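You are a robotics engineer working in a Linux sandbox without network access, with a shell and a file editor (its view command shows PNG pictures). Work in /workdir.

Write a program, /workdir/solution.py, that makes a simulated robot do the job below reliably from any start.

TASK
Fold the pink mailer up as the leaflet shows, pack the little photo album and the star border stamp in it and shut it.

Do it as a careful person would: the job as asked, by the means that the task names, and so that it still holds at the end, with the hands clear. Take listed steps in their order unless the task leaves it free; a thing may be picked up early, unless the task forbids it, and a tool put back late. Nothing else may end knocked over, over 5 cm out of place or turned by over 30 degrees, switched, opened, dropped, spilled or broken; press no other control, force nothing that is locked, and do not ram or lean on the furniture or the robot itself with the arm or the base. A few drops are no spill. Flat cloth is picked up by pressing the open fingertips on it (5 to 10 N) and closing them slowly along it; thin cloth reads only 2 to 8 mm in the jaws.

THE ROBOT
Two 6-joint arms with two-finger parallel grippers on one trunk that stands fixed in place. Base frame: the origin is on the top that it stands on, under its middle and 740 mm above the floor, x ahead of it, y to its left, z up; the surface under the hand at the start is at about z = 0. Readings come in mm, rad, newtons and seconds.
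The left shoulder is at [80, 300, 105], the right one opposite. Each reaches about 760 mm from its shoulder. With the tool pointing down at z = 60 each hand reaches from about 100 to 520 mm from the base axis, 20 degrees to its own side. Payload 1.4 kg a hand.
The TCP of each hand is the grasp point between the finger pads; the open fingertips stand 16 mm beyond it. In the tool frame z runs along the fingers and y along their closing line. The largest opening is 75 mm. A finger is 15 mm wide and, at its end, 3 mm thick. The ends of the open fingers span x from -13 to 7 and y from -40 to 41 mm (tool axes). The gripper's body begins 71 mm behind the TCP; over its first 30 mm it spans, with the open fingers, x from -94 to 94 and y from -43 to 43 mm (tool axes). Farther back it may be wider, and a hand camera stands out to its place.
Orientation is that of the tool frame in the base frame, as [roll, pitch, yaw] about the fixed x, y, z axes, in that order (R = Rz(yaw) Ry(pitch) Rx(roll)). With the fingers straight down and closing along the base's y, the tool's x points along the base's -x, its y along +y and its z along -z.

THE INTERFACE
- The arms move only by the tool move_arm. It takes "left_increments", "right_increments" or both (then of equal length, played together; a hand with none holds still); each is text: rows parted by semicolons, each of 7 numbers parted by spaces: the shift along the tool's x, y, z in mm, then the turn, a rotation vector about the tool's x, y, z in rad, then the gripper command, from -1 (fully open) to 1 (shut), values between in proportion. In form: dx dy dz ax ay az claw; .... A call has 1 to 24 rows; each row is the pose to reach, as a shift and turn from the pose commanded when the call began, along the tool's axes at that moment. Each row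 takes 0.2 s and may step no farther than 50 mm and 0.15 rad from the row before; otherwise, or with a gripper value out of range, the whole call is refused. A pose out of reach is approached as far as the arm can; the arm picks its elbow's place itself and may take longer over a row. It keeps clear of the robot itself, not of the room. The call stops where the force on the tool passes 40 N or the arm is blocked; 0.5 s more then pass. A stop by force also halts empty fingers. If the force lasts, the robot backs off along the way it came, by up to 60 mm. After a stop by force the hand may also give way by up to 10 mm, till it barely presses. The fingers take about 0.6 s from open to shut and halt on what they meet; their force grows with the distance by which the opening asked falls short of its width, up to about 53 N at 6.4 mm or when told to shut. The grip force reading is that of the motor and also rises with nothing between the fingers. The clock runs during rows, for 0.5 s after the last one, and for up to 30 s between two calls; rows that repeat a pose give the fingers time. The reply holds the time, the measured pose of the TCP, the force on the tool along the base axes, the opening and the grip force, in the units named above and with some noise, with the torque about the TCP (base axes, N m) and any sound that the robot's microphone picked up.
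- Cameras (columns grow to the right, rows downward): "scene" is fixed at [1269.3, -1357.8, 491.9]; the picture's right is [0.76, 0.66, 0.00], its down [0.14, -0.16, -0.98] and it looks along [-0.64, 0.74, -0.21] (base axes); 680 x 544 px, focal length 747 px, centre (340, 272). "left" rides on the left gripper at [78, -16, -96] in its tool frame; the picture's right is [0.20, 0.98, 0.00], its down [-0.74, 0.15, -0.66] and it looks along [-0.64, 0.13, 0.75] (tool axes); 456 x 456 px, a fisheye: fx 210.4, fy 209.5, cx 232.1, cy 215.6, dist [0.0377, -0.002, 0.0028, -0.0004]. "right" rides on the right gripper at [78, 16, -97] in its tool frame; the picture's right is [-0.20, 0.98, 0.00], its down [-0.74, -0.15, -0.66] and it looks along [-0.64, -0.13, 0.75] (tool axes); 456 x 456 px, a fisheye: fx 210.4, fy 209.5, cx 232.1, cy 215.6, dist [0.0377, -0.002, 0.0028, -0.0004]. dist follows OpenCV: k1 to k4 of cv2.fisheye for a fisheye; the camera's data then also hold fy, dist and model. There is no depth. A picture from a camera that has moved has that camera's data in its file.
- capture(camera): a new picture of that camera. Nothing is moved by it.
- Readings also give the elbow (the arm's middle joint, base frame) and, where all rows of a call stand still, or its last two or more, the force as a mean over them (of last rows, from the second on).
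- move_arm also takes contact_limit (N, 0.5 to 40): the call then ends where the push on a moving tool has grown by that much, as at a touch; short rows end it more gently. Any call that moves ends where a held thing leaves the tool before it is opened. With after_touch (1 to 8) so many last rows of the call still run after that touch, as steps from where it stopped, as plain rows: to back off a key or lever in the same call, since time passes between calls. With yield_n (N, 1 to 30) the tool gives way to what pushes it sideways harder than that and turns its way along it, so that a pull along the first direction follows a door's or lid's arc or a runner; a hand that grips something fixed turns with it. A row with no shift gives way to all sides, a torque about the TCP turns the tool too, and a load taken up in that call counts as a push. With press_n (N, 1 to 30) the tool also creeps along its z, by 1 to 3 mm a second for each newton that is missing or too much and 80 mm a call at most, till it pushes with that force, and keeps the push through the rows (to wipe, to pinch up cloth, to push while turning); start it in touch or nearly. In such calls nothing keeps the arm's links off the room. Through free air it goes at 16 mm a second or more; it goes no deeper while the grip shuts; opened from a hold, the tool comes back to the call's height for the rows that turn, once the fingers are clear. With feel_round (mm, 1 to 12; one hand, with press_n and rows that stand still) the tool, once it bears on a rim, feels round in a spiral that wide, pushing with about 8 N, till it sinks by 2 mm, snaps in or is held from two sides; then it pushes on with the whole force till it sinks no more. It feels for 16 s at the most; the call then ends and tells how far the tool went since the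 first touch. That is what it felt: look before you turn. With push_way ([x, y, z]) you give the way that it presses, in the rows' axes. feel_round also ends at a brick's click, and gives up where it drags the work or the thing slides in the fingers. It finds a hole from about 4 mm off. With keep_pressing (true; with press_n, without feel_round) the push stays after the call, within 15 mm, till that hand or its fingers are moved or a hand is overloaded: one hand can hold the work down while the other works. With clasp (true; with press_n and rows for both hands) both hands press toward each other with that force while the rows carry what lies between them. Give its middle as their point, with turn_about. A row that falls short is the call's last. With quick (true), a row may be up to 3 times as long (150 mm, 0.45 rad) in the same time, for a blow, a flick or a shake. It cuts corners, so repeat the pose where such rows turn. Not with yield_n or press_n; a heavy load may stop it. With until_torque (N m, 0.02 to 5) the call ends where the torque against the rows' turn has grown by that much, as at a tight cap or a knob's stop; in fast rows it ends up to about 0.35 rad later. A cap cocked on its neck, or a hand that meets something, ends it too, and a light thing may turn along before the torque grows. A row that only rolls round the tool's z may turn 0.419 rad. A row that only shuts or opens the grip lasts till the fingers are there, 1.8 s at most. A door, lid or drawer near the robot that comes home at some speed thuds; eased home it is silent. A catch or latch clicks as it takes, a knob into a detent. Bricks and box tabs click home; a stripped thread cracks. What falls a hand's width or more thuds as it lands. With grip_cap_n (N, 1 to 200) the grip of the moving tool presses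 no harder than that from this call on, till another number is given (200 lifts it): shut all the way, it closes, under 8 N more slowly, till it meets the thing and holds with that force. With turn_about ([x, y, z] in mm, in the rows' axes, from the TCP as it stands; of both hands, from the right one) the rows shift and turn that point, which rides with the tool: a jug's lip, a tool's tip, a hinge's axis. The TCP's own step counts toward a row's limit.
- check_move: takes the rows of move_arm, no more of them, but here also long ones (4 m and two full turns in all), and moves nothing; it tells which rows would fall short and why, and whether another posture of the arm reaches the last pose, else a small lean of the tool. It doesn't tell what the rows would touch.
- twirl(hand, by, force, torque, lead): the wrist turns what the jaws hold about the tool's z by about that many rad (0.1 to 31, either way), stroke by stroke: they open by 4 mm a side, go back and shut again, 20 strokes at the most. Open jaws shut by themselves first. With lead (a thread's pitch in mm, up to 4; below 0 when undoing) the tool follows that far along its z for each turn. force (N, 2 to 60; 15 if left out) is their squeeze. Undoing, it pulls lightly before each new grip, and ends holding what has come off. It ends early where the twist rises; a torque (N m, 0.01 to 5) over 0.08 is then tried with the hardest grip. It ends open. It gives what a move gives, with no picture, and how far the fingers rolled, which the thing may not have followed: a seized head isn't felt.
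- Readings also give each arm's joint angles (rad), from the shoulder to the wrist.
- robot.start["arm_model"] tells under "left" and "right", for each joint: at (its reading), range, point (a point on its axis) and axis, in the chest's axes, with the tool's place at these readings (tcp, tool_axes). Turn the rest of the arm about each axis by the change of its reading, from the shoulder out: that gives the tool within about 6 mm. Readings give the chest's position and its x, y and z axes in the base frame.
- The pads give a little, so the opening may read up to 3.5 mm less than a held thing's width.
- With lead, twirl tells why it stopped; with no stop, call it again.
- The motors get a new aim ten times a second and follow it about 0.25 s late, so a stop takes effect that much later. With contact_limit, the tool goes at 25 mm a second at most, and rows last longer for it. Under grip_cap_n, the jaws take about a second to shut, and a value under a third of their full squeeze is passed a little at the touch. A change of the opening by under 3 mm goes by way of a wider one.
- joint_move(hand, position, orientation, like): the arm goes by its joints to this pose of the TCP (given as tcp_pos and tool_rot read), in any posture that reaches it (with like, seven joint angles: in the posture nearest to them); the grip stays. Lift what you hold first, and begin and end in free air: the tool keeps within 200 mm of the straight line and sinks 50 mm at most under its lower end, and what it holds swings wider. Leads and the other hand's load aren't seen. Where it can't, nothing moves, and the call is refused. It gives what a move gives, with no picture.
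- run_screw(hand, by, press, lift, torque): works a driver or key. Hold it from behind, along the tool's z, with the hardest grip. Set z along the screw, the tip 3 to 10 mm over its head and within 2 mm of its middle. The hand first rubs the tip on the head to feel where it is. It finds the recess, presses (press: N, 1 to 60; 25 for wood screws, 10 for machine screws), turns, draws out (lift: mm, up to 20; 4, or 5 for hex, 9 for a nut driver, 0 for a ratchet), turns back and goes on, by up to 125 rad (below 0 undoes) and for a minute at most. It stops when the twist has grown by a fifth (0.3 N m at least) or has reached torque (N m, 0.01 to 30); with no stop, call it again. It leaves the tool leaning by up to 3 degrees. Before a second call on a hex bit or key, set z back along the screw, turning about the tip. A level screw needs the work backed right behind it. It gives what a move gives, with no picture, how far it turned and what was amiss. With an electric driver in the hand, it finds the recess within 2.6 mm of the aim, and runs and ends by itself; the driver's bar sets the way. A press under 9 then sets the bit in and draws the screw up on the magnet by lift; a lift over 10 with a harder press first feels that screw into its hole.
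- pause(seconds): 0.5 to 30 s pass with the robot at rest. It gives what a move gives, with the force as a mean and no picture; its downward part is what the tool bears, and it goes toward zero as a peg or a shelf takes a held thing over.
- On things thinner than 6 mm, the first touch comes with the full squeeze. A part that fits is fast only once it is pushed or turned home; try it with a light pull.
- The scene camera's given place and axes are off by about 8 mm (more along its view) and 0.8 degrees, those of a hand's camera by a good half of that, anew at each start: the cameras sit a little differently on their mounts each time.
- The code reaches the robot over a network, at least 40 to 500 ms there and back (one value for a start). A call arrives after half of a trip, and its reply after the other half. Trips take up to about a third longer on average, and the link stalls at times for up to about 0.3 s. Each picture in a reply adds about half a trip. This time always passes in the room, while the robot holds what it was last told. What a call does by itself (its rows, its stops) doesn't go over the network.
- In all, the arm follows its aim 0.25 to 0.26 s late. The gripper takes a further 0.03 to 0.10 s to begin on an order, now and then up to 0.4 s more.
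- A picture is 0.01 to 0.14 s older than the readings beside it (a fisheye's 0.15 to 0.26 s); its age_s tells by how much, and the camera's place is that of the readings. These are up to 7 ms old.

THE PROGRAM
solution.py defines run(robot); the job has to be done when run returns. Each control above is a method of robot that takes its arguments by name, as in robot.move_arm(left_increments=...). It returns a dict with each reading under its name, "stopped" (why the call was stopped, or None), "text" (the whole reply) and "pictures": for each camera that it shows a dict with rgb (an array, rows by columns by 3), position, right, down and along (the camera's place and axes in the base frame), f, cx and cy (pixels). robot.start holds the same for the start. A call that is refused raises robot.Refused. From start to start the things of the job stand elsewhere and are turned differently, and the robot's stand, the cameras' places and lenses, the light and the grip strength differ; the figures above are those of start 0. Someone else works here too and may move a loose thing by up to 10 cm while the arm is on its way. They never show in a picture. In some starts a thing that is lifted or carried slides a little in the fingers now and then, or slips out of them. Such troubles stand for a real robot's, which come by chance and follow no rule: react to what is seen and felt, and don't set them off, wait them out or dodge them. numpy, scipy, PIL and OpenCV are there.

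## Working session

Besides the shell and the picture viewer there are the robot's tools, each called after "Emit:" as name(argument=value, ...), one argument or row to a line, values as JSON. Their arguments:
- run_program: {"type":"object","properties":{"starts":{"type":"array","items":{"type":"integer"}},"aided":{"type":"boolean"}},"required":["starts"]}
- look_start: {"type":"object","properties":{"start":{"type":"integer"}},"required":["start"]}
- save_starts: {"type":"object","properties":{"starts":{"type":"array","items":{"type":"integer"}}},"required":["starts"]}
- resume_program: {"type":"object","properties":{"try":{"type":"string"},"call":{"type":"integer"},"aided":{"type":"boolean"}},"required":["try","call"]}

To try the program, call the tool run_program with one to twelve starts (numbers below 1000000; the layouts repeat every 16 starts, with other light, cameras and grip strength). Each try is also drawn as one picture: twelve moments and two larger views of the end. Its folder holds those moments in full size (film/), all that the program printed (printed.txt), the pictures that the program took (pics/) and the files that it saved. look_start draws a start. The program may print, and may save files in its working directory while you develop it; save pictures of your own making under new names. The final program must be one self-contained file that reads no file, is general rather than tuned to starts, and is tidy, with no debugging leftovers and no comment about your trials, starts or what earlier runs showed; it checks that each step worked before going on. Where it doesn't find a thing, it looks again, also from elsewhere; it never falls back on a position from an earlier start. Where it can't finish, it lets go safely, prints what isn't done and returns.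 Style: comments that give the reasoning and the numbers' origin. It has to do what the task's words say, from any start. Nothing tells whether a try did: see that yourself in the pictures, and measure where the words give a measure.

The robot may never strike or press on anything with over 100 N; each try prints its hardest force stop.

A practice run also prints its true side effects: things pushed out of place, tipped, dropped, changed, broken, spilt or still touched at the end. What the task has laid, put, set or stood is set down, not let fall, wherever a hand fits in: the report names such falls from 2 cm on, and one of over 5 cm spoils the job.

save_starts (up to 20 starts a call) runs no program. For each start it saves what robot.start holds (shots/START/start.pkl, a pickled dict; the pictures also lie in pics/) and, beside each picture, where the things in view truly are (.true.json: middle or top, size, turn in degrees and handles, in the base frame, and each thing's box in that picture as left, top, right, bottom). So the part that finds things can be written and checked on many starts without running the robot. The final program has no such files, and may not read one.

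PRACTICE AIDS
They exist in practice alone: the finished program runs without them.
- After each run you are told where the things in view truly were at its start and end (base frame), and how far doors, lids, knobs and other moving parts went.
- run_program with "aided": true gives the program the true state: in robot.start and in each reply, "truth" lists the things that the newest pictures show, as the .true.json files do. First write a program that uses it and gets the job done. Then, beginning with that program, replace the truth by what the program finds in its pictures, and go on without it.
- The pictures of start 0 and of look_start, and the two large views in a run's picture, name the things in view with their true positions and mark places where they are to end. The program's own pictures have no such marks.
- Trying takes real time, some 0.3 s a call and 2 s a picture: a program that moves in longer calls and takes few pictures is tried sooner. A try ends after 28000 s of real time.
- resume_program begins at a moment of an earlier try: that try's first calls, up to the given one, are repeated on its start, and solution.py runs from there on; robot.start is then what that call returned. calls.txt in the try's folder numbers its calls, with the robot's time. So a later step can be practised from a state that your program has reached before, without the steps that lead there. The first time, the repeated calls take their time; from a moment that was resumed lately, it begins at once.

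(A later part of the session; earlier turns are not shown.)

```bash
cd /workdir && ls -la . src dev && wc -l src/* dev/*.py && cat src/a_core.py src/b_robot.py
```

```text
.:
total 12552
drwxr-xr-x  8 agent agent    4096 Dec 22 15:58 .
drwxr-xr-x 22 root  root     4096 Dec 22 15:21 ..
-rw-r--r--  1 agent agent 3327879 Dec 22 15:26 all_scene.png
drwxr-xr-x  2 agent agent    4096 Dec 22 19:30 dev
-rw-r--r--  1 agent agent     862 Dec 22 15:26 geo0.py
-rw-r--r--  1 agent agent 1301704 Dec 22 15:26 leaf.png
-rw-r--r--  1 agent agent 2751643 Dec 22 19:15 m.png
-rw-r--r--  1 agent agent 1145477 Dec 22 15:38 m2.png
drwxr-xr-x  2 agent agent    4096 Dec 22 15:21 pics
-rw-r--r--  1 agent agent    1637 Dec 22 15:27 rect.py
-rw-r--r--  1 agent agent  973570 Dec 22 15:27 rect9.png
-rw-r--r--  1 agent agent 2603547 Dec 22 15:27 rect_all.png
drwxr-xr-x 48 agent agent    4096 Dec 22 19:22 runs
drwxr-xr-x 18 agent agent    4096 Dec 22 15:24 shots
-rw-r--r--  1 agent agent   40325 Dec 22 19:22 solution.py
drwxr-xr-x  2 agent agent    4096 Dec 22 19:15 src
drwxr-xr-x  3 agent agent    4096 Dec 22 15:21 start0
-rw-r--r--  1 agent agent  658614 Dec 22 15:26 top9.png

dev:
total 176
drwxr-xr-x 2 agent agent  4096 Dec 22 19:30 .
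drwxr-xr-x 8 agent agent  4096 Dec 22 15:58 ..
-rw-r--r-- 1 agent agent   637 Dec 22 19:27 an1.py
-rw-r--r-- 1 agent agent  1448 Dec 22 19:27 an2.py
-rw-r--r-- 1 agent agent  2480 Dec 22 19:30 an3.py
-rw-r--r-- 1 agent agent  2030 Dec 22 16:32 cal.py
-rw-r--r-- 1 agent agent  2034 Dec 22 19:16 data.py
-rw-r--r-- 1 agent agent  2310 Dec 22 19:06 dbg.py
-rw-r--r-- 1 agent agent  2245 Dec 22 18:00 dry.py
-rw-r--r-- 1 agent agent  1289 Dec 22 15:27 e1.py
-rw-r--r-- 1 agent agent  1340 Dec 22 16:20 e10.py
-rw-r--r-- 1 agent agent  1404 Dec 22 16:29 e11.py
-rw-r--r-- 1 agent agent  1349 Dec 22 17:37 e12.py
-rw-r--r-- 1 agent agent  1215 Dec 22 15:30 e2.py
-rw-r--r-- 1 agent agent   796 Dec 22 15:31 e3.py
-rw-r--r-- 1 agent agent  1406 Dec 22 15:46 e4.py
-rw-r--r-- 1 agent agent  1873 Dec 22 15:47 e5.py
-rw-r--r-- 1 agent agent  1152 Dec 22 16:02 e6.py
-rw-r--r-- 1 agent agent  1230 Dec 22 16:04 e7.py
-rw-r--r-- 1 agent agent  1238 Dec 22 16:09 e8.py
-rw-r--r-- 1 agent agent  2028 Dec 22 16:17 e9.py
-rw-r--r-- 1 agent agent 17543 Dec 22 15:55 fits.pkl
-rw-r--r-- 1 agent agent  4783 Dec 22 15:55 flatfit.py
-rw-r--r-- 1 agent agent  4045 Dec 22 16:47 geo.py
-rw-r--r-- 1 agent agent  2287 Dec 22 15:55 kin.py
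-rw-r--r-- 1 agent agent  2364 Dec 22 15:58 kin2.py
-rw-r--r-- 1 agent agent  2066 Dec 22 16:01 kin3.py
-rwxr-xr-x 1 agent agent   141 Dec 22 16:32 l.sh
-rw-r--r-- 1 agent agent  3361 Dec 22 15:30 lib0.py
-rwxr-xr-x 1 agent agent   397 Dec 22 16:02 mk.sh
-rw-r--r-- 1 agent agent   585 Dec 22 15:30 mont.py
-rwxr-xr-x 1 agent agent   317 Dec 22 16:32 r.sh
-rw-r--r-- 1 agent agent  1048 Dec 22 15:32 shape.py
-rw-r--r-- 1 agent agent 14097 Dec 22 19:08 st.py
-rw-r--r-- 1 agent agent   916 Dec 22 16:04 stiff.py
-rw-r--r-- 1 agent agent  1079 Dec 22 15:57 tips.py

src:
total 52
drwxr-xr-x 2 agent agent 4096 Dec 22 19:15 .
drwxr-xr-x 8 agent agent 4096 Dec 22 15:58 ..
-rw-r--r-- 1 agent agent 3701 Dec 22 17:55 a_core.py
-rw-r--r-- 1 agent agent 8519 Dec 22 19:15 b_robot.py
-rw-r--r-- 1 agent agent 7834 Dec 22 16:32 c_flat.py
-rw-r--r-- 1 agent agent 2183 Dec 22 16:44 d_box.py
-rw-r--r-- 1 agent agent 2394 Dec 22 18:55 e_items.py
-rw-r--r-- 1 agent agent 8844 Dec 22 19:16 f_fit.py
  105 src/a_core.py
  174 src/b_robot.py
  148 src/c_flat.py
   39 src/d_box.py
   48 src/e_items.py
  175 src/f_fit.py
   10 dev/an1.py
   20 dev/an2.py
   34 dev/an3.py
   41 dev/cal.py
   30 dev/data.py
   46 dev/dbg.py
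   38 dev/dry.py
   25 dev/e1.py
   23 dev/e10.py
   22 dev/e11.py
   20 dev/e12.py
   23 dev/e2.py
   15 dev/e3.py
   24 dev/e4.py
   32 dev/e5.py
   16 dev/e6.py
   15 dev/e7.py
   17 dev/e8.py
   31 dev/e9.py
   72 dev/flatfit.py
   69 dev/geo.py
   35 dev/kin.py
   30 dev/kin2.py
   32 dev/kin3.py
   58 dev/lib0.py
   10 dev/mont.py
   17 dev/shape.py
  206 dev/st.py
   15 dev/stiff.py
   19 dev/tips.py
 1734 total
import re

import cv2
import numpy as np
from scipy.ndimage import map_coordinates
from scipy.optimize import least_squares
from scipy.spatial.transform import Rotation

HANDS = ("left", "right")
SIDE = {"left": 1, "right": -1}


class Failed(Exception):
    """A step did not work and trying again did not help."""


# ---------------------------------------------------------------- geometry

def vec(*values):
    return np.array(values, float)


def turn(vector):
    """Rotation matrix of a rotation vector in rad."""
    return cv2.Rodrigues(np.asarray(vector, float))[0]


def turn_of(matrix):
    return Rotation.from_matrix(matrix).as_rotvec()


def rx(degrees):
    return turn([np.radians(degrees), 0, 0])


def ry(degrees):
    return turn([0, np.radians(degrees), 0])


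def rz(degrees):
    return turn([0, 0, np.radians(degrees)])


def sin(degrees):
    return np.sin(np.radians(degrees))


def cos(degrees):
    return np.cos(np.radians(degrees))


def nearest_rotation(matrix):
    u, _, v = np.linalg.svd(matrix)
    return u @ v


DOWN = np.diag([-1.0, 1.0, -1.0])

# ---------------------------------------------------------------- the arms

# Link lengths in mm, measured between the joint axes of robot.start["arm_model"].
ARM_FOOT, SHOULDER_OUT, SHOULDER_UP = vec(60, 300, 0), 20.0, 105.0
UPPER_ARM, FOREARM, FOREARM_BEND, WRIST_LINK = 264.0, 252.3, 0.2402, 74.0
WRIST_TO_TCP = vec(44.2, 0, 166.3)
JOINT_LOW = vec(-2.583, -1.535, 0.035, -1.535, 0.035, -2.059)
JOINT_HIGH = vec(3.019, 2.059, 3.054, 1.535, 3.106, 2.059)
# All poses below are those of the middle of the fingers' end, 16 mm beyond the TCP.
TCP_TO_TIP = vec(0, 0, 16)


def forward(side, q):
    """Fingertip position and tool axes at six joint angles."""
    plane = turn([0, 0, -side * q[0]])
    slopes = vec(q[1], q[1] + q[2] - FOREARM_BEND, q[1] + q[2] + q[3])
    lengths = vec(UPPER_ARM, FOREARM, WRIST_LINK)
    wrist = ARM_FOOT * (1, side, 1) + plane @ vec(
        SHOULDER_OUT + lengths @ np.sin(slopes), 0, SHOULDER_UP + lengths @ np.cos(slopes))
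    axes = (plane @ turn([0, slopes[2] - np.pi, 0]) @ turn([side * (q[4] - np.pi / 2), 0, 0])
            @ turn([0, 0, side * q[5]]) @ DOWN)
    return wrist + axes @ (WRIST_TO_TCP + TCP_TO_TIP), axes


def inverse(side, tip, axes):
    """Joint angles, elbow up, for a fingertip pose; out of reach the arm is stretched."""
    wrist = tip - axes @ (WRIST_TO_TCP + TCP_TO_TIP) - ARM_FOOT * (1, side, 1)
    bearing = np.arctan2(wrist[1], wrist[0])
    local = turn([0, 0, -bearing]) @ axes @ DOWN
    pitch = np.arctan2(local[0, 2], local[2, 2]) + np.pi
    lean, roll = -np.arcsin(local[1, 2]), np.arctan2(local[1, 0], local[1, 1])
    out = np.hypot(*wrist[:2]) - SHOULDER_OUT - WRIST_LINK * np.sin(pitch)
    up = wrist[2] - SHOULDER_UP - WRIST_LINK * np.cos(pitch)
    bend = np.arccos(np.clip((out ** 2 + up ** 2 - UPPER_ARM ** 2 - FOREARM ** 2)
                             / (2 * UPPER_ARM * FOREARM), -1, 1))
    shoulder = np.arctan2(out, up) - np.arctan2(FOREARM * np.sin(bend), UPPER_ARM + FOREARM * np.cos(bend))
    elbow = bend + FOREARM_BEND
    return vec(-side * bearing, shoulder, elbow, pitch - shoulder - elbow, np.pi / 2 + side * lean, side * roll)


def gravity_load(side, q):
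    """Rough torque of the arm's weight on each joint in N m; the joints give in proportion."""
    def energy(a):
        slopes = vec(a[1], a[1] + a[2] - FOREARM_BEND, a[1] + a[2] + a[3])
        # Weight times lever of all that each link carries, for links of about 1 kg each.
        return vec(7.8, 4.7, 1.05) @ np.cos(slopes) + 0.5 * forward(side, a)[1][2, 2]
    return np.array([(energy(q) - energy(q + step)) / 1e-4 for step in 1e-4 * np.eye(6)])


# The hand cameras as the interface gives them: place from the fingertip, and right, down, along.
CAMERA_PLACE = {"left": vec(78, -16.3, -112.7), "right": vec(78, 16.3, -112.3)}
CAMERA_AXES = {hand: nearest_rotation(np.array([[side * 0.203, 0.979, 0], [-0.739, side * 0.153, -0.656],
                                                [-0.643, side * 0.133, 0.754]]).T)
               for hand, side in SIDE.items()}
# A finger ends in a chisel edge from tool x = -6 (heel) to 7 (toe, on the camera's side).
TOE, HEEL = vec(7, 0, 0), vec(-6, 0, 0)
WIDE = 75.0
# Joint stiffness in N m per rad, from the readings' torque against the lag behind the command.
STIFFNESS = vec(350, 400, 350, 14, 13.5, 10)


def pushing(hand, tip, axes, force):
    """The pose to command so that the fingertip, held at this pose, pushes with this force."""
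    side = SIDE[hand]
    q = inverse(side, tip, axes)
    torque = [(forward(side, q + step)[0] - forward(side, q - step)[0]) @ force / 0.2 for step in 1e-4 * np.eye(6)]
    return forward(side, q + torque / STIFFNESS)


class Arm:
    """Turns readings into true poses and true poses into commands."""

    def __init__(self, hand):
        self.hand, self.side = hand, SIDE[hand]
        self.set_errors(np.zeros(18))

    def set_errors(self, errors):
        """Joint offsets (degrees), give (degrees per N m), camera turn (degrees) and shift (mm)."""
        self.offset, self.give = np.radians(errors[:6]), np.radians(errors[6:12])
        self.camera_axes = turn(np.radians(errors[12:15])) @ CAMERA_AXES[self.hand]
        self.camera_place = CAMERA_PLACE[self.hand] + errors[15:18]

    def true_pose(self, tip, axes):
        q = inverse(self.side, tip, axes)
        return forward(self.side, q + self.offset + self.give * gravity_load(self.side, q))

    def joints_for(self, tip, axes):
        q = inverse(self.side, tip, axes)
        return q - self.offset - self.give * gravity_load(self.side, q)

    def command_for(self, tip, axes):
        return forward(self.side, np.clip(self.joints_for(tip, axes), JOINT_LOW + 0.02, JOINT_HIGH - 0.02))


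class View:
    """A picture with its camera."""

    def __init__(self, picture, arm=None):
        self.lens, self.arm = picture, arm
        self.rgb = cv2.GaussianBlur(np.asarray(picture["rgb"], np.float32), (0, 0), 0.6)
        self.bright = self.rgb.mean(2)
        # Pink has more red than its green and blue call for; white, grey, wood and tan have not.
        self.pink = self.rgb @ np.float32([1, -1.7, 0.7])
        # Dark pixels are the robot's own parts or lie outside the picture, and so tell nothing.
        lit = self.bright > 0.42 * np.percentile(self.bright, 95)
        self.votes = np.where(self.pink > 0.2 * self.bright + 3, 1.0, -1.0 * lit)
        self.place = np.array(picture["position"], float)
        self.axes = nearest_rotation(np.stack([picture[k] for k in ("right", "down", "along")], 1))
        if arm:
            axes = self.axes @ CAMERA_AXES[arm.hand].T
            self.read = self.place - axes @ CAMERA_PLACE[arm.hand], axes
            self.correct()

    def correct(self):
        tip, axes = self.arm.true_pose(*self.read)
        self.place, self.axes = tip + axes @ self.arm.camera_place, axes @ self.arm.camera_axes

    def pixels(self, points, shift=None):
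        """Where points show; shift moves the camera by three angles (degrees) and three lengths."""
        place, axes = self.shifted(shift)
        x, y, z = np.moveaxis((points - place) @ axes, -1, 0)
        if self.arm:
            aside = np.hypot(x, y) + 1e-9
            scale = self.bent(np.arctan2(aside, z)) / aside
        else:
            scale = 1 / np.maximum(z, 1)
        lens = self.lens
        return np.stack([lens["cx"] + lens["f"] * scale * x, lens["cy"] + lens.get("fy", lens["f"]) * scale * y], -1)

    def shifted(self, shift):
        if shift is None:
            return self.place, self.axes
        return self.place + shift[3:], turn(np.radians(shift[:3])) @ self.axes

    def bent(self, angle):
        return angle * np.polyval([*self.lens["dist"][::-1], 1], angle ** 2)

    def sample(self, layer, pixels):
        return map_coordinates(layer, [pixels[..., 1], pixels[..., 0]], order=1)


class Robot:
    """Moves the fingertips along true poses: (tip, axes, opening), where None keeps a part."""

    def __init__(self, robot):
        self.link, self.reply = robot, robot.start
        self.arms = {hand: Arm(hand) for hand in HANDS}
        self.sent = {hand: self.read(hand) for hand in HANDS}
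        self.opening = {hand: min(WIDE, max(0, self.gap(hand))) for hand in HANDS}

    def read(self, hand):
        axes = Rotation.from_euler("xyz", self.reply[hand + "_tool_rot"]).as_matrix()
        return vec(*self.reply[hand + "_tcp_pos"]) + axes @ TCP_TO_TIP, axes

    def pose(self, hand):
        return self.arms[hand].true_pose(*self.read(hand))

    def aim(self, hand):
        return self.arms[hand].true_pose(*self.sent[hand])

    def force(self, hand):
        return vec(*self.reply[hand + "_contact_force"])

    def gap(self, hand):
        return self.reply[hand + "_opening"]

    def look(self, camera):
        return View(self.link.capture(camera=camera)["pictures"][camera], self.arms.get(camera))

    def go(self, ways, step=30.0, swing=0.12, rest=0, **options):
        """Play the hands' lists of poses together, in rows of at most step mm and swing rad."""
        rows = {hand: [(*self.aim(hand), self.opening[hand])] for hand in ways}
        for i in range(max(map(len, ways.values()))):
            legs = {}
            for hand, way in ways.items():
                begin = rows[hand][-1]
                end = [b if e is None else e for b, e in zip(begin, way[min(i, len(way) - 1)])]
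                legs[hand] = begin, end[0] - begin[0], turn_of(end[1] @ begin[1].T), end[2] - begin[2]
            count = int(np.ceil(max(max(np.linalg.norm(shift) / step, np.linalg.norm(twist) / swing, abs(grip) / 25, 1)
                                    for _, shift, twist, grip in legs.values())))
            for hand, ((tip, axes, opening), shift, twist, grip) in legs.items():
                rows[hand] += [(tip + part * shift, turn(part * twist) @ axes, opening + part * grip)
                               for part in np.arange(1, count + 1) / count]
        rows = {hand: own[1:] + own[-1:] * rest for hand, own in rows.items()}
        while any(rows.values()):
            done = self.play({hand: own[:24] for hand, own in rows.items()}, options)
            if not done:
                return False
            rows = {hand: own[done:] for hand, own in rows.items()}
        return True

    def play(self, rows, options):
        """Send rows and tell how many of them are done; 0 where something was in the way."""
        texts = {}
        for hand, own in rows.items():
            origin, frame = self.sent[hand]
            lines = []
            for tip, axes, opening in own:
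                tip, axes = self.sent[hand] = self.arms[hand].command_for(tip, axes)
                self.opening[hand] = opening
                row = *frame.T @ (tip - axes @ TCP_TO_TIP - origin) + TCP_TO_TIP, *turn_of(frame.T @ axes)
                lines.append(" ".join("%.5f" % value for value in (*row, np.clip(1 - 2 * opening / WIDE, -1, 1))))
            texts[hand + "_increments"] = "; ".join(lines)
        self.reply = self.link.move_arm(**texts, **options)
        text, stopped = self.reply["text"], self.reply["stopped"]
        cut_short = [hand for hand in rows if stopped or hand + " hand out of reach" in text]
        # The robot then commands about the pose where it stands.
        self.sent.update({hand: self.read(hand) for hand in cut_short})
        # Card that only brushes past both fingers counts as a held thing that has left them.
        brushed = re.search(r"stopped in row (\d+).*held thing left", text)
        return max(1, int(brushed[1]) - 1) if brushed else 0 if cut_short else len(lines)

    def move(self, hand, *way, **options):
        return self.go({hand: way}, **options)

    def jump(self, hand, tip, axes):
        """A joint move in free air; it also makes the commanded pose known exactly."""
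        tip, axes = self.arms[hand].command_for(tip, axes)
        self.reply = self.link.joint_move(hand=hand, position=(tip - axes @ TCP_TO_TIP).tolist(),
                                          orientation=Rotation.from_matrix(axes).as_euler("xyz").tolist())
        self.sent[hand] = tip, axes
```

```bash
cd /workdir && cat src/c_flat.py src/d_box.py src/e_items.py
```

```text
# ---------------------------------------------------------------- the flat blank

CARD = 3.0
# Half of the blank's outline in its own frame (x to the front wall, y along the creases of the
# front and back walls), in mm, measured on top views of it.
OUTLINE = [(118.8, 0), (118.8, 85), (117, 85), (115.5, 112.5), (102, 137), (66, 137), (58.1, 137),
           (58.1, 152), (54.1, 152), (54, 159), (51.4, 220.4), (-51.4, 220.4), (-54, 159), (-54.1, 152),
           (-58.1, 152), (-58.1, 137), (-66, 137), (-102, 137), (-115.5, 112.5), (-117, 85), (-122, 78),
           (-128.6, 95.5), (-139.6, 109), (-153.5, 120.6), (-168.5, 130.4), (-206.4, 130.4), (-223.3, 77.4),
           (-229, 77), (-229, 71), (-267, 70.5), (-281, 64), (-286, 50), (-286, 0)]
# The sides of that outline that are clean, straight edges with free table beside them.
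CLEAN_SIDES = (0, 2, 3, 4, 6, 9, 10, 11, 14, 16, 17, 21, 22, 23, 24, 25)


def outline_samples():
    points, normals = [], []
    for side in (1, -1):
        for i in CLEAN_SIDES:
            a, b = vec(*OUTLINE[i]), vec(*OUTLINE[i + 1])
            length = np.linalg.norm(b - a)
            way = (b - a) / length
            for x, y in a + np.arange(3, length - 2.9, 3)[:, None] * way:
                on_notch, on_tab = y < 13, y > 219 and 18 < abs(x) < 43
                if not (on_notch or on_tab):
                    points.append((x, side * y, CARD))
                    normals.append((way[1], -side * way[0], 0))
    return np.array(points), np.array(normals)


EDGE_POINTS, EDGE_NORMALS = outline_samples()


def placed(where, points):
    """Points of the mailer's frame in the base frame; where is x, y and the turn in degrees."""
    return np.asarray(points, float) @ rz(where[2]).T + (where[0], where[1], 0)


def top_view(view, xs, ys, z):
    grid = np.stack([*np.meshgrid(xs, ys, indexing="ij"), np.full((len(xs), len(ys)), float(z))], -1)
    pixels = view.pixels(grid).astype(np.float32)
    return cv2.remap(view.rgb, pixels[..., 0], pixels[..., 1], cv2.INTER_LINEAR)


def search_blank(views):
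    """Slide and turn the outline over top views: (x, y, turn) and the share of it that is pink."""
    cell, half = 5.0, 62
    xs, ys = np.arange(-260, 800, cell), np.arange(-750, 750, cell)
    votes = 0
    for view in views:
        rgb = top_view(view, xs, ys, CARD)
        bright = rgb.mean(2)
        # Dark pixels are the robot's own parts or lie outside the picture, and so tell nothing.
        votes = votes + np.where(rgb @ (1, -1.7, 0.7) > 0.2 * bright, 1.0, -0.6) * (bright > 55)
    votes, best = np.clip(votes, -1, 1).astype(np.float32), (-1, None)
    shape = np.array([(x, side * y, 0) for side in (1, -1) for x, y in OUTLINE[::side]])
    for angle in range(-90, 91, 3):
        mask = np.zeros((2 * half + 1,) * 2, np.float32)
        cv2.fillPoly(mask, [np.round(placed((0, 0, angle), shape)[:, 1::-1] / cell + half).astype(np.int32)], 1)
        rim = cv2.dilate(mask, np.ones((9, 9))) - mask
        _, score, _, (j, i) = cv2.minMaxLoc(cv2.matchTemplate(votes, mask - rim, cv2.TM_CCORR))
        best = max(best, (score / (mask + rim).sum(), (xs[i + half], ys[j + half], angle)), key=lambda b: b[0])
    return vec(*best[1]), best[0]


def pink_edges(view, pixels, across, reach):
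    """Along each line across, the place where pink ends most sharply, and whether it is a real edge."""
    steps = np.arange(-reach - 2, reach + 2.01, 0.5)
    lines = pixels[:, None] + steps[:, None] * across[:, None]
    pink, bright = view.sample(view.pink, lines), view.sample(view.bright, lines)
    drop = pink[:, :-4] - pink[:, 4:]
    k, i = np.arange(len(pixels)), drop[:, 2:-2].argmax(1) + 2
    before, peak, after = drop[k, i - 1], drop[k, i], drop[k, i + 1]
    offset = steps[i + 2] + 0.5 * np.clip(0.5 * (before - after) / (before - 2 * peak + after - 1e-9), -1, 1)
    beyond = np.minimum(i + 7, len(steps) - 1)
    real = (peak > 10) & (bright[k, beyond] > 0.6 * bright[k, i - 2]) & (pink[k, beyond] < 0.5 * pink[k, i - 1])
    return pixels + offset[:, None] * across, real


def across_edges(view, points, ways, outward, shift):
    """Pixels of edge points and the unit directions across their edges in the picture."""
    pixels = view.pixels(points, shift)
    across = (view.pixels(points + 0.5 * ways, shift) - pixels)[:, ::-1] * (1, -1)
    across /= np.linalg.norm(across, axis=1, keepdims=True) + 1e-9
    return pixels, across * np.sign(((view.pixels(points + 0.5 * outward, shift) - pixels) * across).sum(1))[:, None]


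def fit_camera(view, where, reaches=(24, 16, 10, 6, 4, 3)):
    """The camera's place and axes in the flat blank's frame, or None where the outline doesn't fit."""
    points, outward = placed(where, EDGE_POINTS), EDGE_NORMALS @ rz(where[2]).T
    shift = np.zeros(6)
    for reach in reaches:
        pixels, across = across_edges(view, points, np.cross(outward, (0, 0, 1)), outward, shift)
        found, real = pink_edges(view, pixels, across, reach)
        if real.sum() < 40:
            return None
        fit = least_squares(
            lambda s: np.r_[((view.pixels(points[real], s) - found[real]) * across[real]).sum(1), s / (4, 4, 4, 15, 15, 8)],
            shift, loss="cauchy", f_scale=reach / 6, max_nfev=12)
        shift = fit.x
    if (abs(fit.fun) < 0.8).sum() < max(50, 0.6 * real.sum()):
        return None
    place, axes = view.shifted(shift)
    return rz(-where[2]) @ (place - (where[0], where[1], 0)), rz(-where[2]) @ axes


def toe_pixel(views):
    """The end of the shut fingers in the picture: what stays dark while the background changes."""
    left, top = 200, 160
    patch = np.percentile([view.rgb[top:top + 70, left:left + 64, 0] for view in views], 75, axis=0)
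    darkest = np.minimum.accumulate(patch.min(1) / np.median(patch, axis=1))
    row = np.interp(-(1 + darkest[-1]) / 2, -darkest, np.arange(len(darkest)))
    line = patch[min(int(row) + 3, len(patch) - 1)]
    weight = np.maximum(0, (np.median(line) + line.min()) / 2 - line) + 1e-9
    return vec(left + weight @ np.arange(len(line)) / weight.sum(), top + row)


def calibrate(robot, shots, touches, where, doubt=100):
    """Fit both arms' errors and the blank's place to camera poses, the fingertips' pixels and touches."""
    joints = [inverse(view.arm.side, *view.read) for view, _ in shots]
    loads = [gravity_load(view.arm.side, q) for (view, _), q in zip(shots, joints)]
    toes = {hand: [view for view, _ in shots if view.arm.hand == hand] for hand in HANDS}
    toes = {hand: (views[0], toe_pixel(views)) for hand, views in toes.items() if views}
    spread = np.repeat([2.5, 0.25, 0.4, 4], [6, 6, 3, 3])

    def misfit(x):
        errors = [x[:18] / spread, x[18:36] / spread, (x[36:] - where) / doubt]
        for i, hand in enumerate(HANDS):
            robot.arms[hand].set_errors(x[18 * i:18 * i + 18])
        for (view, (place, axes)), q, load in zip(shots, joints, loads):
            arm = view.arm
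            tip, tool = forward(arm.side, q + arm.offset + arm.give * load)
            seen_tool = rz(x[38]) @ axes @ arm.camera_axes.T
            seen_tip = placed(x[36:], place) - seen_tool @ arm.camera_place
            errors += [(seen_tip - tip) / (1.5, 1.5, 1), np.degrees(turn_of(seen_tool @ tool.T)) / 0.35]
            if view in touches:
                errors.append([((seen_tip + seen_tool @ TOE)[2] - CARD + 0.2) / 0.15])
        for hand, (view, pixel) in toes.items():
            arm = robot.arms[hand]
            toe = view.place + view.axes @ arm.camera_axes.T @ (TOE - arm.camera_place)
            errors.append((view.pixels(toe) - pixel) / 0.3)
        return np.concatenate(errors)

    start = least_squares(misfit, np.r_[np.zeros(36), where], max_nfev=5).x
    fit = least_squares(misfit, start, loss="soft_l1", max_nfev=10)
    misfit(fit.x)
    return fit


# ---------------------------------------------------------------- the folding mailer

def mirrored(half):
    return half + [(x, -y) for x, y in half[::-1]]


# Each panel: its parent, a point on its crease, the way from the crease into the panel, and its
# corners in the flat blank's frame. The creases lie in the middle of the card's thickness.
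PANELS = {
    "base": (None, None, None, mirrored([(56.5, 88.2), (-56.5, 88.2)])),
    "front": ("base", (56.5, 0), (1, 0), mirrored([(118.8, 85), (56.5, 85)])),
    "back": ("base", (-56.5, 0), (-1, 0), mirrored([(-56.5, 85), (-119, 85)])),
    "lid": ("back", (-119, 0), (-1, 0), mirrored([(-119, 77.2), (-229, 77.2)])),
    "flap": ("lid", (-229, 0), (-1, 0), mirrored([(-229, 71), (-267, 70.5), (-281, 64), (-286, 50)])),
}
for _side in (1, -1):
    for _name, _parent, _corners in (
            ("front ear", "front", [(117, 85), (115.5, 112.5), (102, 137), (60.5, 137), (60.5, 85)]),
            ("back ear", "back", [(-60.5, 85), (-60.5, 137), (-102, 137), (-115.5, 112.5), (-117, 85)]),
            ("outer", "base", [(58.1, 88.2), (58.1, 151.3), (-58.1, 151.3), (-58.1, 88.2)]),
            ("top", ("outer", _side), [(54.1, 151.3), (54.1, 158.1), (-54.1, 158.1), (-54.1, 151.3)]),
            ("inner", ("top", _side), [(54, 158.1), (51.4, 220.4), (-51.4, 220.4), (-54, 158.1)]),
            ("wing", "lid", [(-122, 77.2), (-128.6, 95.5), (-139.6, 109), (-153.5, 120.6), (-168.5, 130.4),
                             (-206.4, 130.4), (-223.3, 77.2)])):
        PANELS[_name, _side] = (_parent, (0, _side * _corners[0][1]), (0, _side),
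                                [(x, _side * y) for x, y in _corners[::_side]])


def panel_frames(angles):
    """For each panel the turn and shift that take points of the flat blank to their folded place."""
    frames = {"base": (np.eye(3), np.zeros(3))}
    for name, (parent, point, way, _) in PANELS.items():
        if parent:
            axes, origin = frames[parent]
            fold, pivot = turn(np.radians(angles.get(name, 0)) * vec(way[1], -way[0], 0)), vec(*point, CARD / 2)
            frames[name] = axes @ fold, origin + axes @ (pivot - fold @ pivot)
    return frames


# ---------------------------------------------------------------- the things to pack

class Item:
    """A flat block, known by its size in mm and the patches of colour on its top."""

    def __init__(self, name, size, patches):
        self.name, self.size, self.patches = name, size, patches

    def painted(self, angle, cell):
        """Its top view on a pale table; a patch is its middle's x, its length and width, and its colour."""
        half = abs(rz(angle)[:2, :2]) @ self.size[:2] / 2 + 8
        xs, ys = (cell * np.arange(-int(h / cell), int(h / cell) + 1) for h in half)
        x, y = np.moveaxis(np.stack(np.meshgrid(xs, ys, indexing="ij"), -1) @ rz(angle)[:2, :2], -1, 0)
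        rgb = np.full((*x.shape, 3), 165.0)
        for middle, length, width, colour in self.patches:
            cover = np.clip(np.minimum(length / 2 - abs(x - middle), width / 2 - abs(y)) / cell + 0.5, 0, 1)
            rgb += cover[..., None] * (colour - rgb)
        return rgb

    def match(self, view, xs, ys, angles):
        cell, seen = xs[1] - xs[0], contrasts(top_view(view, xs, ys, self.size[2]))
        best = -1, None
        for angle in angles:
            model = contrasts(self.painted(angle, cell))
            _, score, _, (j, i) = cv2.minMaxLoc(cv2.matchTemplate(seen, model, cv2.TM_CCOEFF_NORMED))
            if score > best[0]:
                best = score, vec(xs[i + model.shape[0] // 2], ys[j + model.shape[1] // 2], angle)
        return best

    def search(self, view):
        """How well it matches at best (1 is perfectly), and where: x, y and turn."""
        x, y, angle = self.match(view, np.arange(-110, 540, 3), np.arange(-840, 780, 3), range(0, 360, 8))[1]
        near = np.arange(-85, 86)
        return self.match(view, x + near, y + near, angle + np.arange(-6, 7))


def contrasts(rgb):
    """Brightness and two colour differences as logarithms, so that light and colour cast only add to them."""
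    mix = np.float32([[0.3, 3, 0], [0.4, -3, 3], [0.3, 0, -3]])
    return cv2.GaussianBlur(np.log(np.float32(rgb) + 40) @ mix, (0, 0), 0.7)


ALBUM = Item("album", vec(121, 52, 20),
             [(0, 121, 52, (85, 125, 120)), (-53.5, 14, 52, (40, 38, 40)), (8, 68, 22, (170, 155, 150))])
STAMP = Item("stamp", vec(100, 40, 21),
             [(0, 100, 40, (170, 140, 95)), *((x, size, size, (60, 57, 55)) for x, size in ((-34, 13), (0, 16), (34, 13)))])
```

```bash
cd /workdir && cat src/f_fit.py dev/cal.py dev/dbg.py dev/r.sh dev/mk.sh dev/l.sh
```

```text
def panel_sides(name):
    """A panel's corners, and the direction and outward normal of the side that each one begins."""
    corners = np.array([(x, y, CARD / 2) for x, y in PANELS[name][3]])
    sides = np.roll(corners, -1, 0) - corners
    outward = unit(np.cross(sides, (0, 0, 1)))
    return corners, sides, outward * np.sign(dot(outward, corners - corners.mean(0)))[:, None]


def unit(vectors):
    return vectors / (np.linalg.norm(vectors, axis=-1, keepdims=True) + 1e-9)


def dot(a, b):
    return (a * b).sum(-1)


SIDES = {name: panel_sides(name) for name in PANELS}


def on_panel(name, points):
    corners, _, outward = SIDES[name]
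    return (points @ outward.T < dot(corners, outward)).all(-1)


def border_samples():
    """Points every 4 mm round each panel: its number, the point, the way out, and whether the card is cut there."""
    samples = [(number, corner + part * side, out) for number, name in enumerate(PANELS)
               for corner, side, out in zip(*SIDES[name])
               for part in np.arange(3, np.linalg.norm(side) - 2, 4) / np.linalg.norm(side)]
    panel, points, outward = map(np.array, zip(*samples))
    cut = ~np.any([on_panel(name, points + outward) for name in PANELS], 0)
    x, y = abs(points[:, :2].T)
    on_notch, on_tab = (points[:, 0] > 118) & (y < 13), (y > 219) & (18 < x) & (x < 43)
    # A crease's outer side bulges by about 1 mm beyond the crease line.
    return [column[~on_notch & ~on_tab] for column in (panel, points + outward * ~cut[:, None], outward, cut)]


BORDER_PANEL, BORDER_POINTS, BORDER_OUTWARD, BORDER_CUT = border_samples()


def first_hits(frames, eye, points):
    """How far along each ray from the eye, with 1 at its point, it first meets a panel."""
    nearest = np.full(len(points), np.inf)
    for name, (axes, origin) in frames.items():
        start, rays = (eye - origin) @ axes, (points - eye) @ axes
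        parts = (CARD / 2 - start[2]) / (rays[:, 2] + 1e-9)
        hit = (parts > 0) & on_panel(name, start + parts[:, None] * rays)
        nearest[hit] = np.minimum(nearest, parts)[hit]
    return nearest


class Borders:
    """The points of the folded mailer where, seen from one camera, a pink face must end."""

    def __init__(self, view, where, angles, panels=PANELS):
        self.view, frames = view, panel_frames(angles)
        eye = rz(-where[2]) @ (view.place - (where[0], where[1], 0))
        wanted = np.array([name in panels for name in PANELS])[BORDER_PANEL]
        self.panel, self.flat = BORDER_PANEL[wanted], BORDER_POINTS[wanted]
        axes = np.array([axes for axes, _ in frames.values()])[self.panel]
        normals, outward = axes[..., 2], dot(axes, BORDER_OUTWARD[wanted, None])
        self.flat[:, 2] += CARD / 2 * np.sign(dot(normals, eye - self.points(frames)))
        points = self.points(frames)
        distance, back = np.linalg.norm(eye - points, axis=1), unit(eye - points)
        across = unit(np.cross(np.cross(normals, outward), back))
        across *= np.sign(dot(across, outward))[:, None]
        # Pink ends where the card's brown edge shows, or where no other panel lies behind.
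        ends = (BORDER_CUT[wanted] & (dot(outward, back) > 0.3)) | np.isinf(first_hits(frames, eye, points + 3 * across))
        free = first_hits(frames, eye, points - 3 * outward) > 1
        pixels = view.pixels(placed(where, points))
        shown = (pixels > 6).all(1) & (pixels < np.array(view.pink.shape[::-1]) - 7).all(1)
        keep = ends & free & shown & (abs(dot(normals, back)) > 0.1) & (distance > 45)
        self.panel, self.flat, self.across = self.panel[keep], self.flat[keep], across[keep]
        self.pixels = pixels[keep]
        self.ways = unit(view.pixels(placed(where, points[keep] + self.across)) - self.pixels)

    def points(self, frames):
        axes, origins = (np.array(part)[self.panel] for part in zip(*frames.values()))
        return dot(axes, self.flat[:, None]) + origins

    def edges(self, pixels, reach):
        """The sharpest end of pink within reach of each pixel, and how much of the pink is lost there."""
        steps = np.arange(-reach - 1.5, reach + 1.51, 0.5)
        pink = self.view.sample(self.view.pink, pixels[:, None] + steps[:, None] * self.ways[:, None])
        drop = pink[:, :-6] - pink[:, 6:]
        weights = np.maximum(drop * (1 - 0.3 * (steps[3:-3] / reach) ** 2), 1e-3) ** 8
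        weights *= abs(np.arange(weights.shape[1]) - weights.argmax(1)[:, None]) <= 2
        k, i = np.arange(len(pixels)), weights.argmax(1)
        offset = weights @ steps[3:-3] / weights.sum(1)
        return pixels + offset[:, None] * self.ways, drop[k, i] / (np.maximum(pink[k, i], 0) + 12)

    def support(self, pixels=None):
        """For each point 1 where the picture bears it out, -1 where it doesn't, 0 behind a dark finger."""
        pixels = self.pixels if pixels is None else pixels
        inside = self.view.sample(self.view.votes, pixels - 3 * self.ways)
        sharp = np.clip(8 * (self.edges(pixels, 1.5)[1] - 0.25), -1, 1)
        return np.where(inside > 0, inside * sharp, inside)


def carried_by(names):
    """The panels that move with these."""
    moved = set(names)
    for name, (parent, *_) in PANELS.items():
        if parent in moved:
            moved.add(name)
    return moved


def search_place(views, where, angles, panels, span):
    """The place within span mm, and a third as many degrees, with pink inside the borders and none outside."""
    shifts = np.linspace(-span, span, 13)
    shifts = np.stack(np.meshgrid(shifts, shifts, [0]), -1).reshape(-1, 1, 3)
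    turns = where[2] + np.linspace(-span, span, 9) / 3
    scores = np.zeros((len(turns), len(shifts)))
    for view in views:
        borders = Borders(view, where, angles, panels)
        points, across = borders.points(panel_frames(angles)), borders.across
        for i, angle in enumerate(turns):
            for offset in span * vec(-0.2, -0.1, 0.1, 0.2):
                pixels = view.pixels(placed((*where[:2], angle), points + offset * across) + shifts)
                scores[i] -= np.sign(offset) * view.sample(view.votes, pixels).sum(1)
    i, j = np.unravel_index(scores.argmax(), scores.shape)
    return vec(*(where[:2] + shifts[j, 0, :2]), turns[i])


def search_angle(views, where, angles, name, low, high, panels):
    def score(angle):
        return sum(Borders(view, where, {**angles, name: angle}, panels).support().clip(-0.5).sum() for view in views)
    step = 1 if "lid" in carried_by([name]) else 2
    return float(max(np.arange(low, high + step, step), key=score))


def refine(views, where, angles, loose, panels, reaches):
    """Fit the place and the loose angles to the edges; also the share of the borders that is borne out."""
    start = np.r_[where, [angles.get(name, 0) for name in loose], np.zeros(6 * len(views))]
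    # What is known beforehand, in mm and degrees for one pixel of misfit.
    spread = np.r_[10, 10, 5, [3] * len(loose), np.tile([0.06, 0.06, 0.06, 0.25, 0.25, 0.2], len(views))]

    def unpack(x):
        return x[:3], {**angles, **dict(zip(loose, x[3:]))}

    def project(x):
        frames = panel_frames(unpack(x)[1])
        return [b.view.pixels(placed(x, b.points(frames)), shift)
                for b, shift in zip(borders, x[3 + len(loose):].reshape(-1, 6))]

    def misfit(x):
        errors = np.concatenate([dot(pixels - found, b.ways)[lost > 0.25]
                                 for b, pixels, (found, lost) in zip(borders, project(x), edges)])
        scale = reach / 4
        return np.r_[np.sign(errors) * scale * np.sqrt(np.log1p((errors / scale) ** 2)), (x - start) / spread]

    x = start
    for reach in reaches:
        borders = [Borders(view, *unpack(x), panels) for view in views]
        edges = [b.edges(pixels, reach) for b, pixels in zip(borders, project(x))]
        x = least_squares(misfit, x, max_nfev=6).x
    support = np.concatenate([b.support(pixels) for b, pixels in zip(borders, project(x))])
    return (*unpack(x), support, np.concatenate([b.panel for b in borders]))


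def fit_mailer(views, where, angles, unknown, span):
    """The mailer's place and angles; unknown gives the range for those angles that have to be searched."""
    panels = set(PANELS) - carried_by(unknown)
    loose = [name for name in PANELS if name in unknown or name in ("front", "back") and angles.get(name)]
    while span > 15:
        where, span = search_place(views, where, angles, panels, span), span / 2.5
    where, angles, *_ = refine(views, where, angles, [name for name in loose if name in panels], panels, (8, 4))
    left = list(unknown)
    while left:
        name = left.pop(0)
        angles[name] = search_angle(views, where, angles, name, *unknown[name], carried_by([name]) - carried_by(left))
    return refine(views, where, angles, loose, PANELS, (5, 3))
def facing(hand,tip,tilt=0,lean=0,roll=0):
    d=tip-ARM_FOOT*(1,SIDE[hand],1)
    return rz(np.degrees(np.arctan2(d[1],d[0])))@ry(-tilt)@rx(lean)@rz(roll)@DOWN
def park(hand): 
    p=vec(300,SIDE[hand]*230,170);return p,facing(hand,p,10),0
def touch(bot,hand,tip,axes,force=6,top=14):
    z=top
    while z>-16:
        bot.move(hand,(tip+(0,0,z),axes,None),step=15)
        if bot.force(hand)[2]>force: return True
        z-=2.5
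def do_cal(bot):
    for h in HANDS: bot.jump(h,*park(h)[:2])
    bot.go({h:[park(h)] for h in HANDS})
    views=[bot.look(c) for c in('left','right','scene')]
    where,score=search_blank(views);log('search',where,score)
    shots=[];touches=[]
    for h in HANDS:
        s=SIDE[h]
        for (x,y,z),t,l,r in[((-20,200,120),25,0,-50),((110,170,100),15,15,30),((110,-10,70),25,20,60),((30,-70,70),30,-20,20),((-70,-40,90),15,-15,-30),((-60,90,60),-5,15,0),((40,60,130),0,0,75),((10,20,3),10,0,10)]:
            p=placed(where,(x,s*y,z));R=facing(h,p,t,s*l,s*r)
            if z>3: bot.move(h,(p,R,0),rest=1,swing=.14)
            else: touch(bot,h,p,R)
            v=bot.look(h);f=fit_camera(v,where)
            if f: shots.append((v,f))
            else: log('nofit',h,x,y,z)
            if z==3: touches.append(v)
        bot.move(h,(p+(0,0,40),R,0),park(h))
    t=time.process_time();fit=calibrate(bot,shots,touches,where_true(bot),.1)
    log('cal',np.round(fit.x,3).tolist(),fit.cost,time.process_time()-t)
    bot.calx=fit.x
    return fit.x[36:]

import base64
def mark(bot,name,**kw):
    st=dict(calx=bot.calx,sent=bot.sent,opening=bot.opening,kw=kw,n=bot.link.n,reply={k:v for k,v in bot.reply.items() if k not in('pictures','truth')})
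    pickle.dump(st,open('mark_%s.pkl'%name,'wb'));log('MARK',name,bot.link.n)
def restore(bot):
    st=pickle.loads(base64.b64decode(STATE));bot.calx=st['calx'];bot.sent=st['sent'];bot.opening=st['opening'];bot.reply=st['reply'];bot.link.n=st['n']
    for i,h in enumerate(HANDS): bot.arms[h].set_errors(bot.calx[18*i:18*i+18])
    return st['kw']

import pickle,time,sys
np.set_printoptions(precision=1,suppress=True,linewidth=200)
_LOG=open('log.txt','w')
def log(*a):
    _LOG.write(' '.join(str(x) for x in a)+'\n');_LOG.flush()
SHORT={'front wall':'F','back wall':'B','lid':'L','tuck flap':'f'}
for _s,_t in(('right','+'),('left','-')):
    for _n,_k in(('inner wall','in'),('wall top','top'),('outer wall','out'),('front ear','fe'),('back ear','be'),('lid wing','w')): SHORT[_s+' '+_n]=_k+_t
class Spy:
    """Counts calls, keeps the truth, and logs sounds and shortfalls."""
    def __init__(s,r): s._r=r;s.start=r.start;s.Refused=r.Refused;s.n=0;s.truth=r.start.get('truth') or [];s.caps=[]
    def __getattr__(s,k):
        def f(**a):
            s.n+=1;r=getattr(s._r,k)(**a)
            if r.get('truth'): s.truth=r['truth']
            if k=='capture': s.lastcap=r
            for l in r['text'].split('\n'):
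                if not l.startswith(('left_','right_','time','chest','taken','truth')) and 'joints allow' not in l: log('   [%d]'%s.n,l[:200])
            return r
        return f
def truth(bot):
    o={}
    for t in bot.link.truth:
        if t['name']=='pink mailer': o['box']=(*t['centre'],t['yaw']-90,t['tilt'])
        elif 'now' in t: o[SHORT.get(t['name'][12:],t['name'][12:])]=t['now']
    return o
def where_true(bot):
    b=truth(bot)['box'];return vec(b[0],b[1],b[3])
def rep(bot,tag,*cams):
    o={}
    for c in cams:
        v=bot.look(c);o.update(truth(bot))
        cv2.imwrite('v%03d_%s_%s.png'%(bot.link.n,tag.replace(' ','_'),c[0]),v.lens['rgb'][...,::-1])
        pickle.dump(({k:x for k,x in v.lens.items() if k!='rgb'},bot.link.truth,{h:bot.pose(h)+(bot.gap(h),) for h in HANDS},v.place,v.axes),open('v%03d.pkl'%bot.link.n,'wb'))
    log('[%d]'%bot.link.n,tag,' '.join('%s=%s'%(k,'%.0f'%x if k!='box' else ','.join('%.0f'%y for y in x)) for k,x in sorted(o.items()) if k=='box' or abs(x)>1 and not (k[:-1] in('fe','be','in','out','top') and abs(x-90)<3.5 and o.get('out'+k[-1],90)>80)))
    return o
def show(bot,h,tag=''):
    p,R=bot.pose(h);q,S=bot.aim(h)
    log('  ',tag,h,'at',p,'err',p-q,'F',bot.force(h),'gap',bot.gap(h))
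_play=Robot.play
def _play2(s,rows,options):
    ok=_play(s,rows,options)
    if not ok and 'contact_limit' not in options: raise Failed('cut short')
    return ok
Robot.play=_play2
#!/bin/bash
# usage: dev/r.sh RUNNO:mark|- stage stage ...
cd /workdir; m=$1; shift
echo "def run(robot): stages(robot,$(for s in "$@"; do printf 's_%s,' $s; done))" > /tmp/run.py
if [ "$m" = "-" ]; then dev/mk.sh dev/st.py /tmp/run.py; else M=$(ls runs/${m%:*}*/mark_${m#*:}.pkl) dev/mk.sh dev/st.py /tmp/run.py; fi
#!/bin/bash
# usage: [M=runs/xxx/mark_name.pkl] dev/mk.sh dev/exp.py
cd /workdir; cat src/[a-w]_*.py dev/dbg.py dev/cal.py "$@" > solution.py
if [ -n "$M" ]; then echo "STATE='$(base64 -w0 $M)'" >> solution.py; python3 -c "import pickle;print('call',pickle.load(open('$M','rb'))['n'])"; else echo "STATE=None" >> solution.py; fi
python3 -c "import ast;ast.parse(open('solution.py').read())"; date
#!/bin/bash
cd /workdir; d=$(ls -d runs/* | tail -1); echo $d; grep -v "stops so far" $d/log.txt | cut -c1-${1:-190}; tail -4 $d/printed.txt
```

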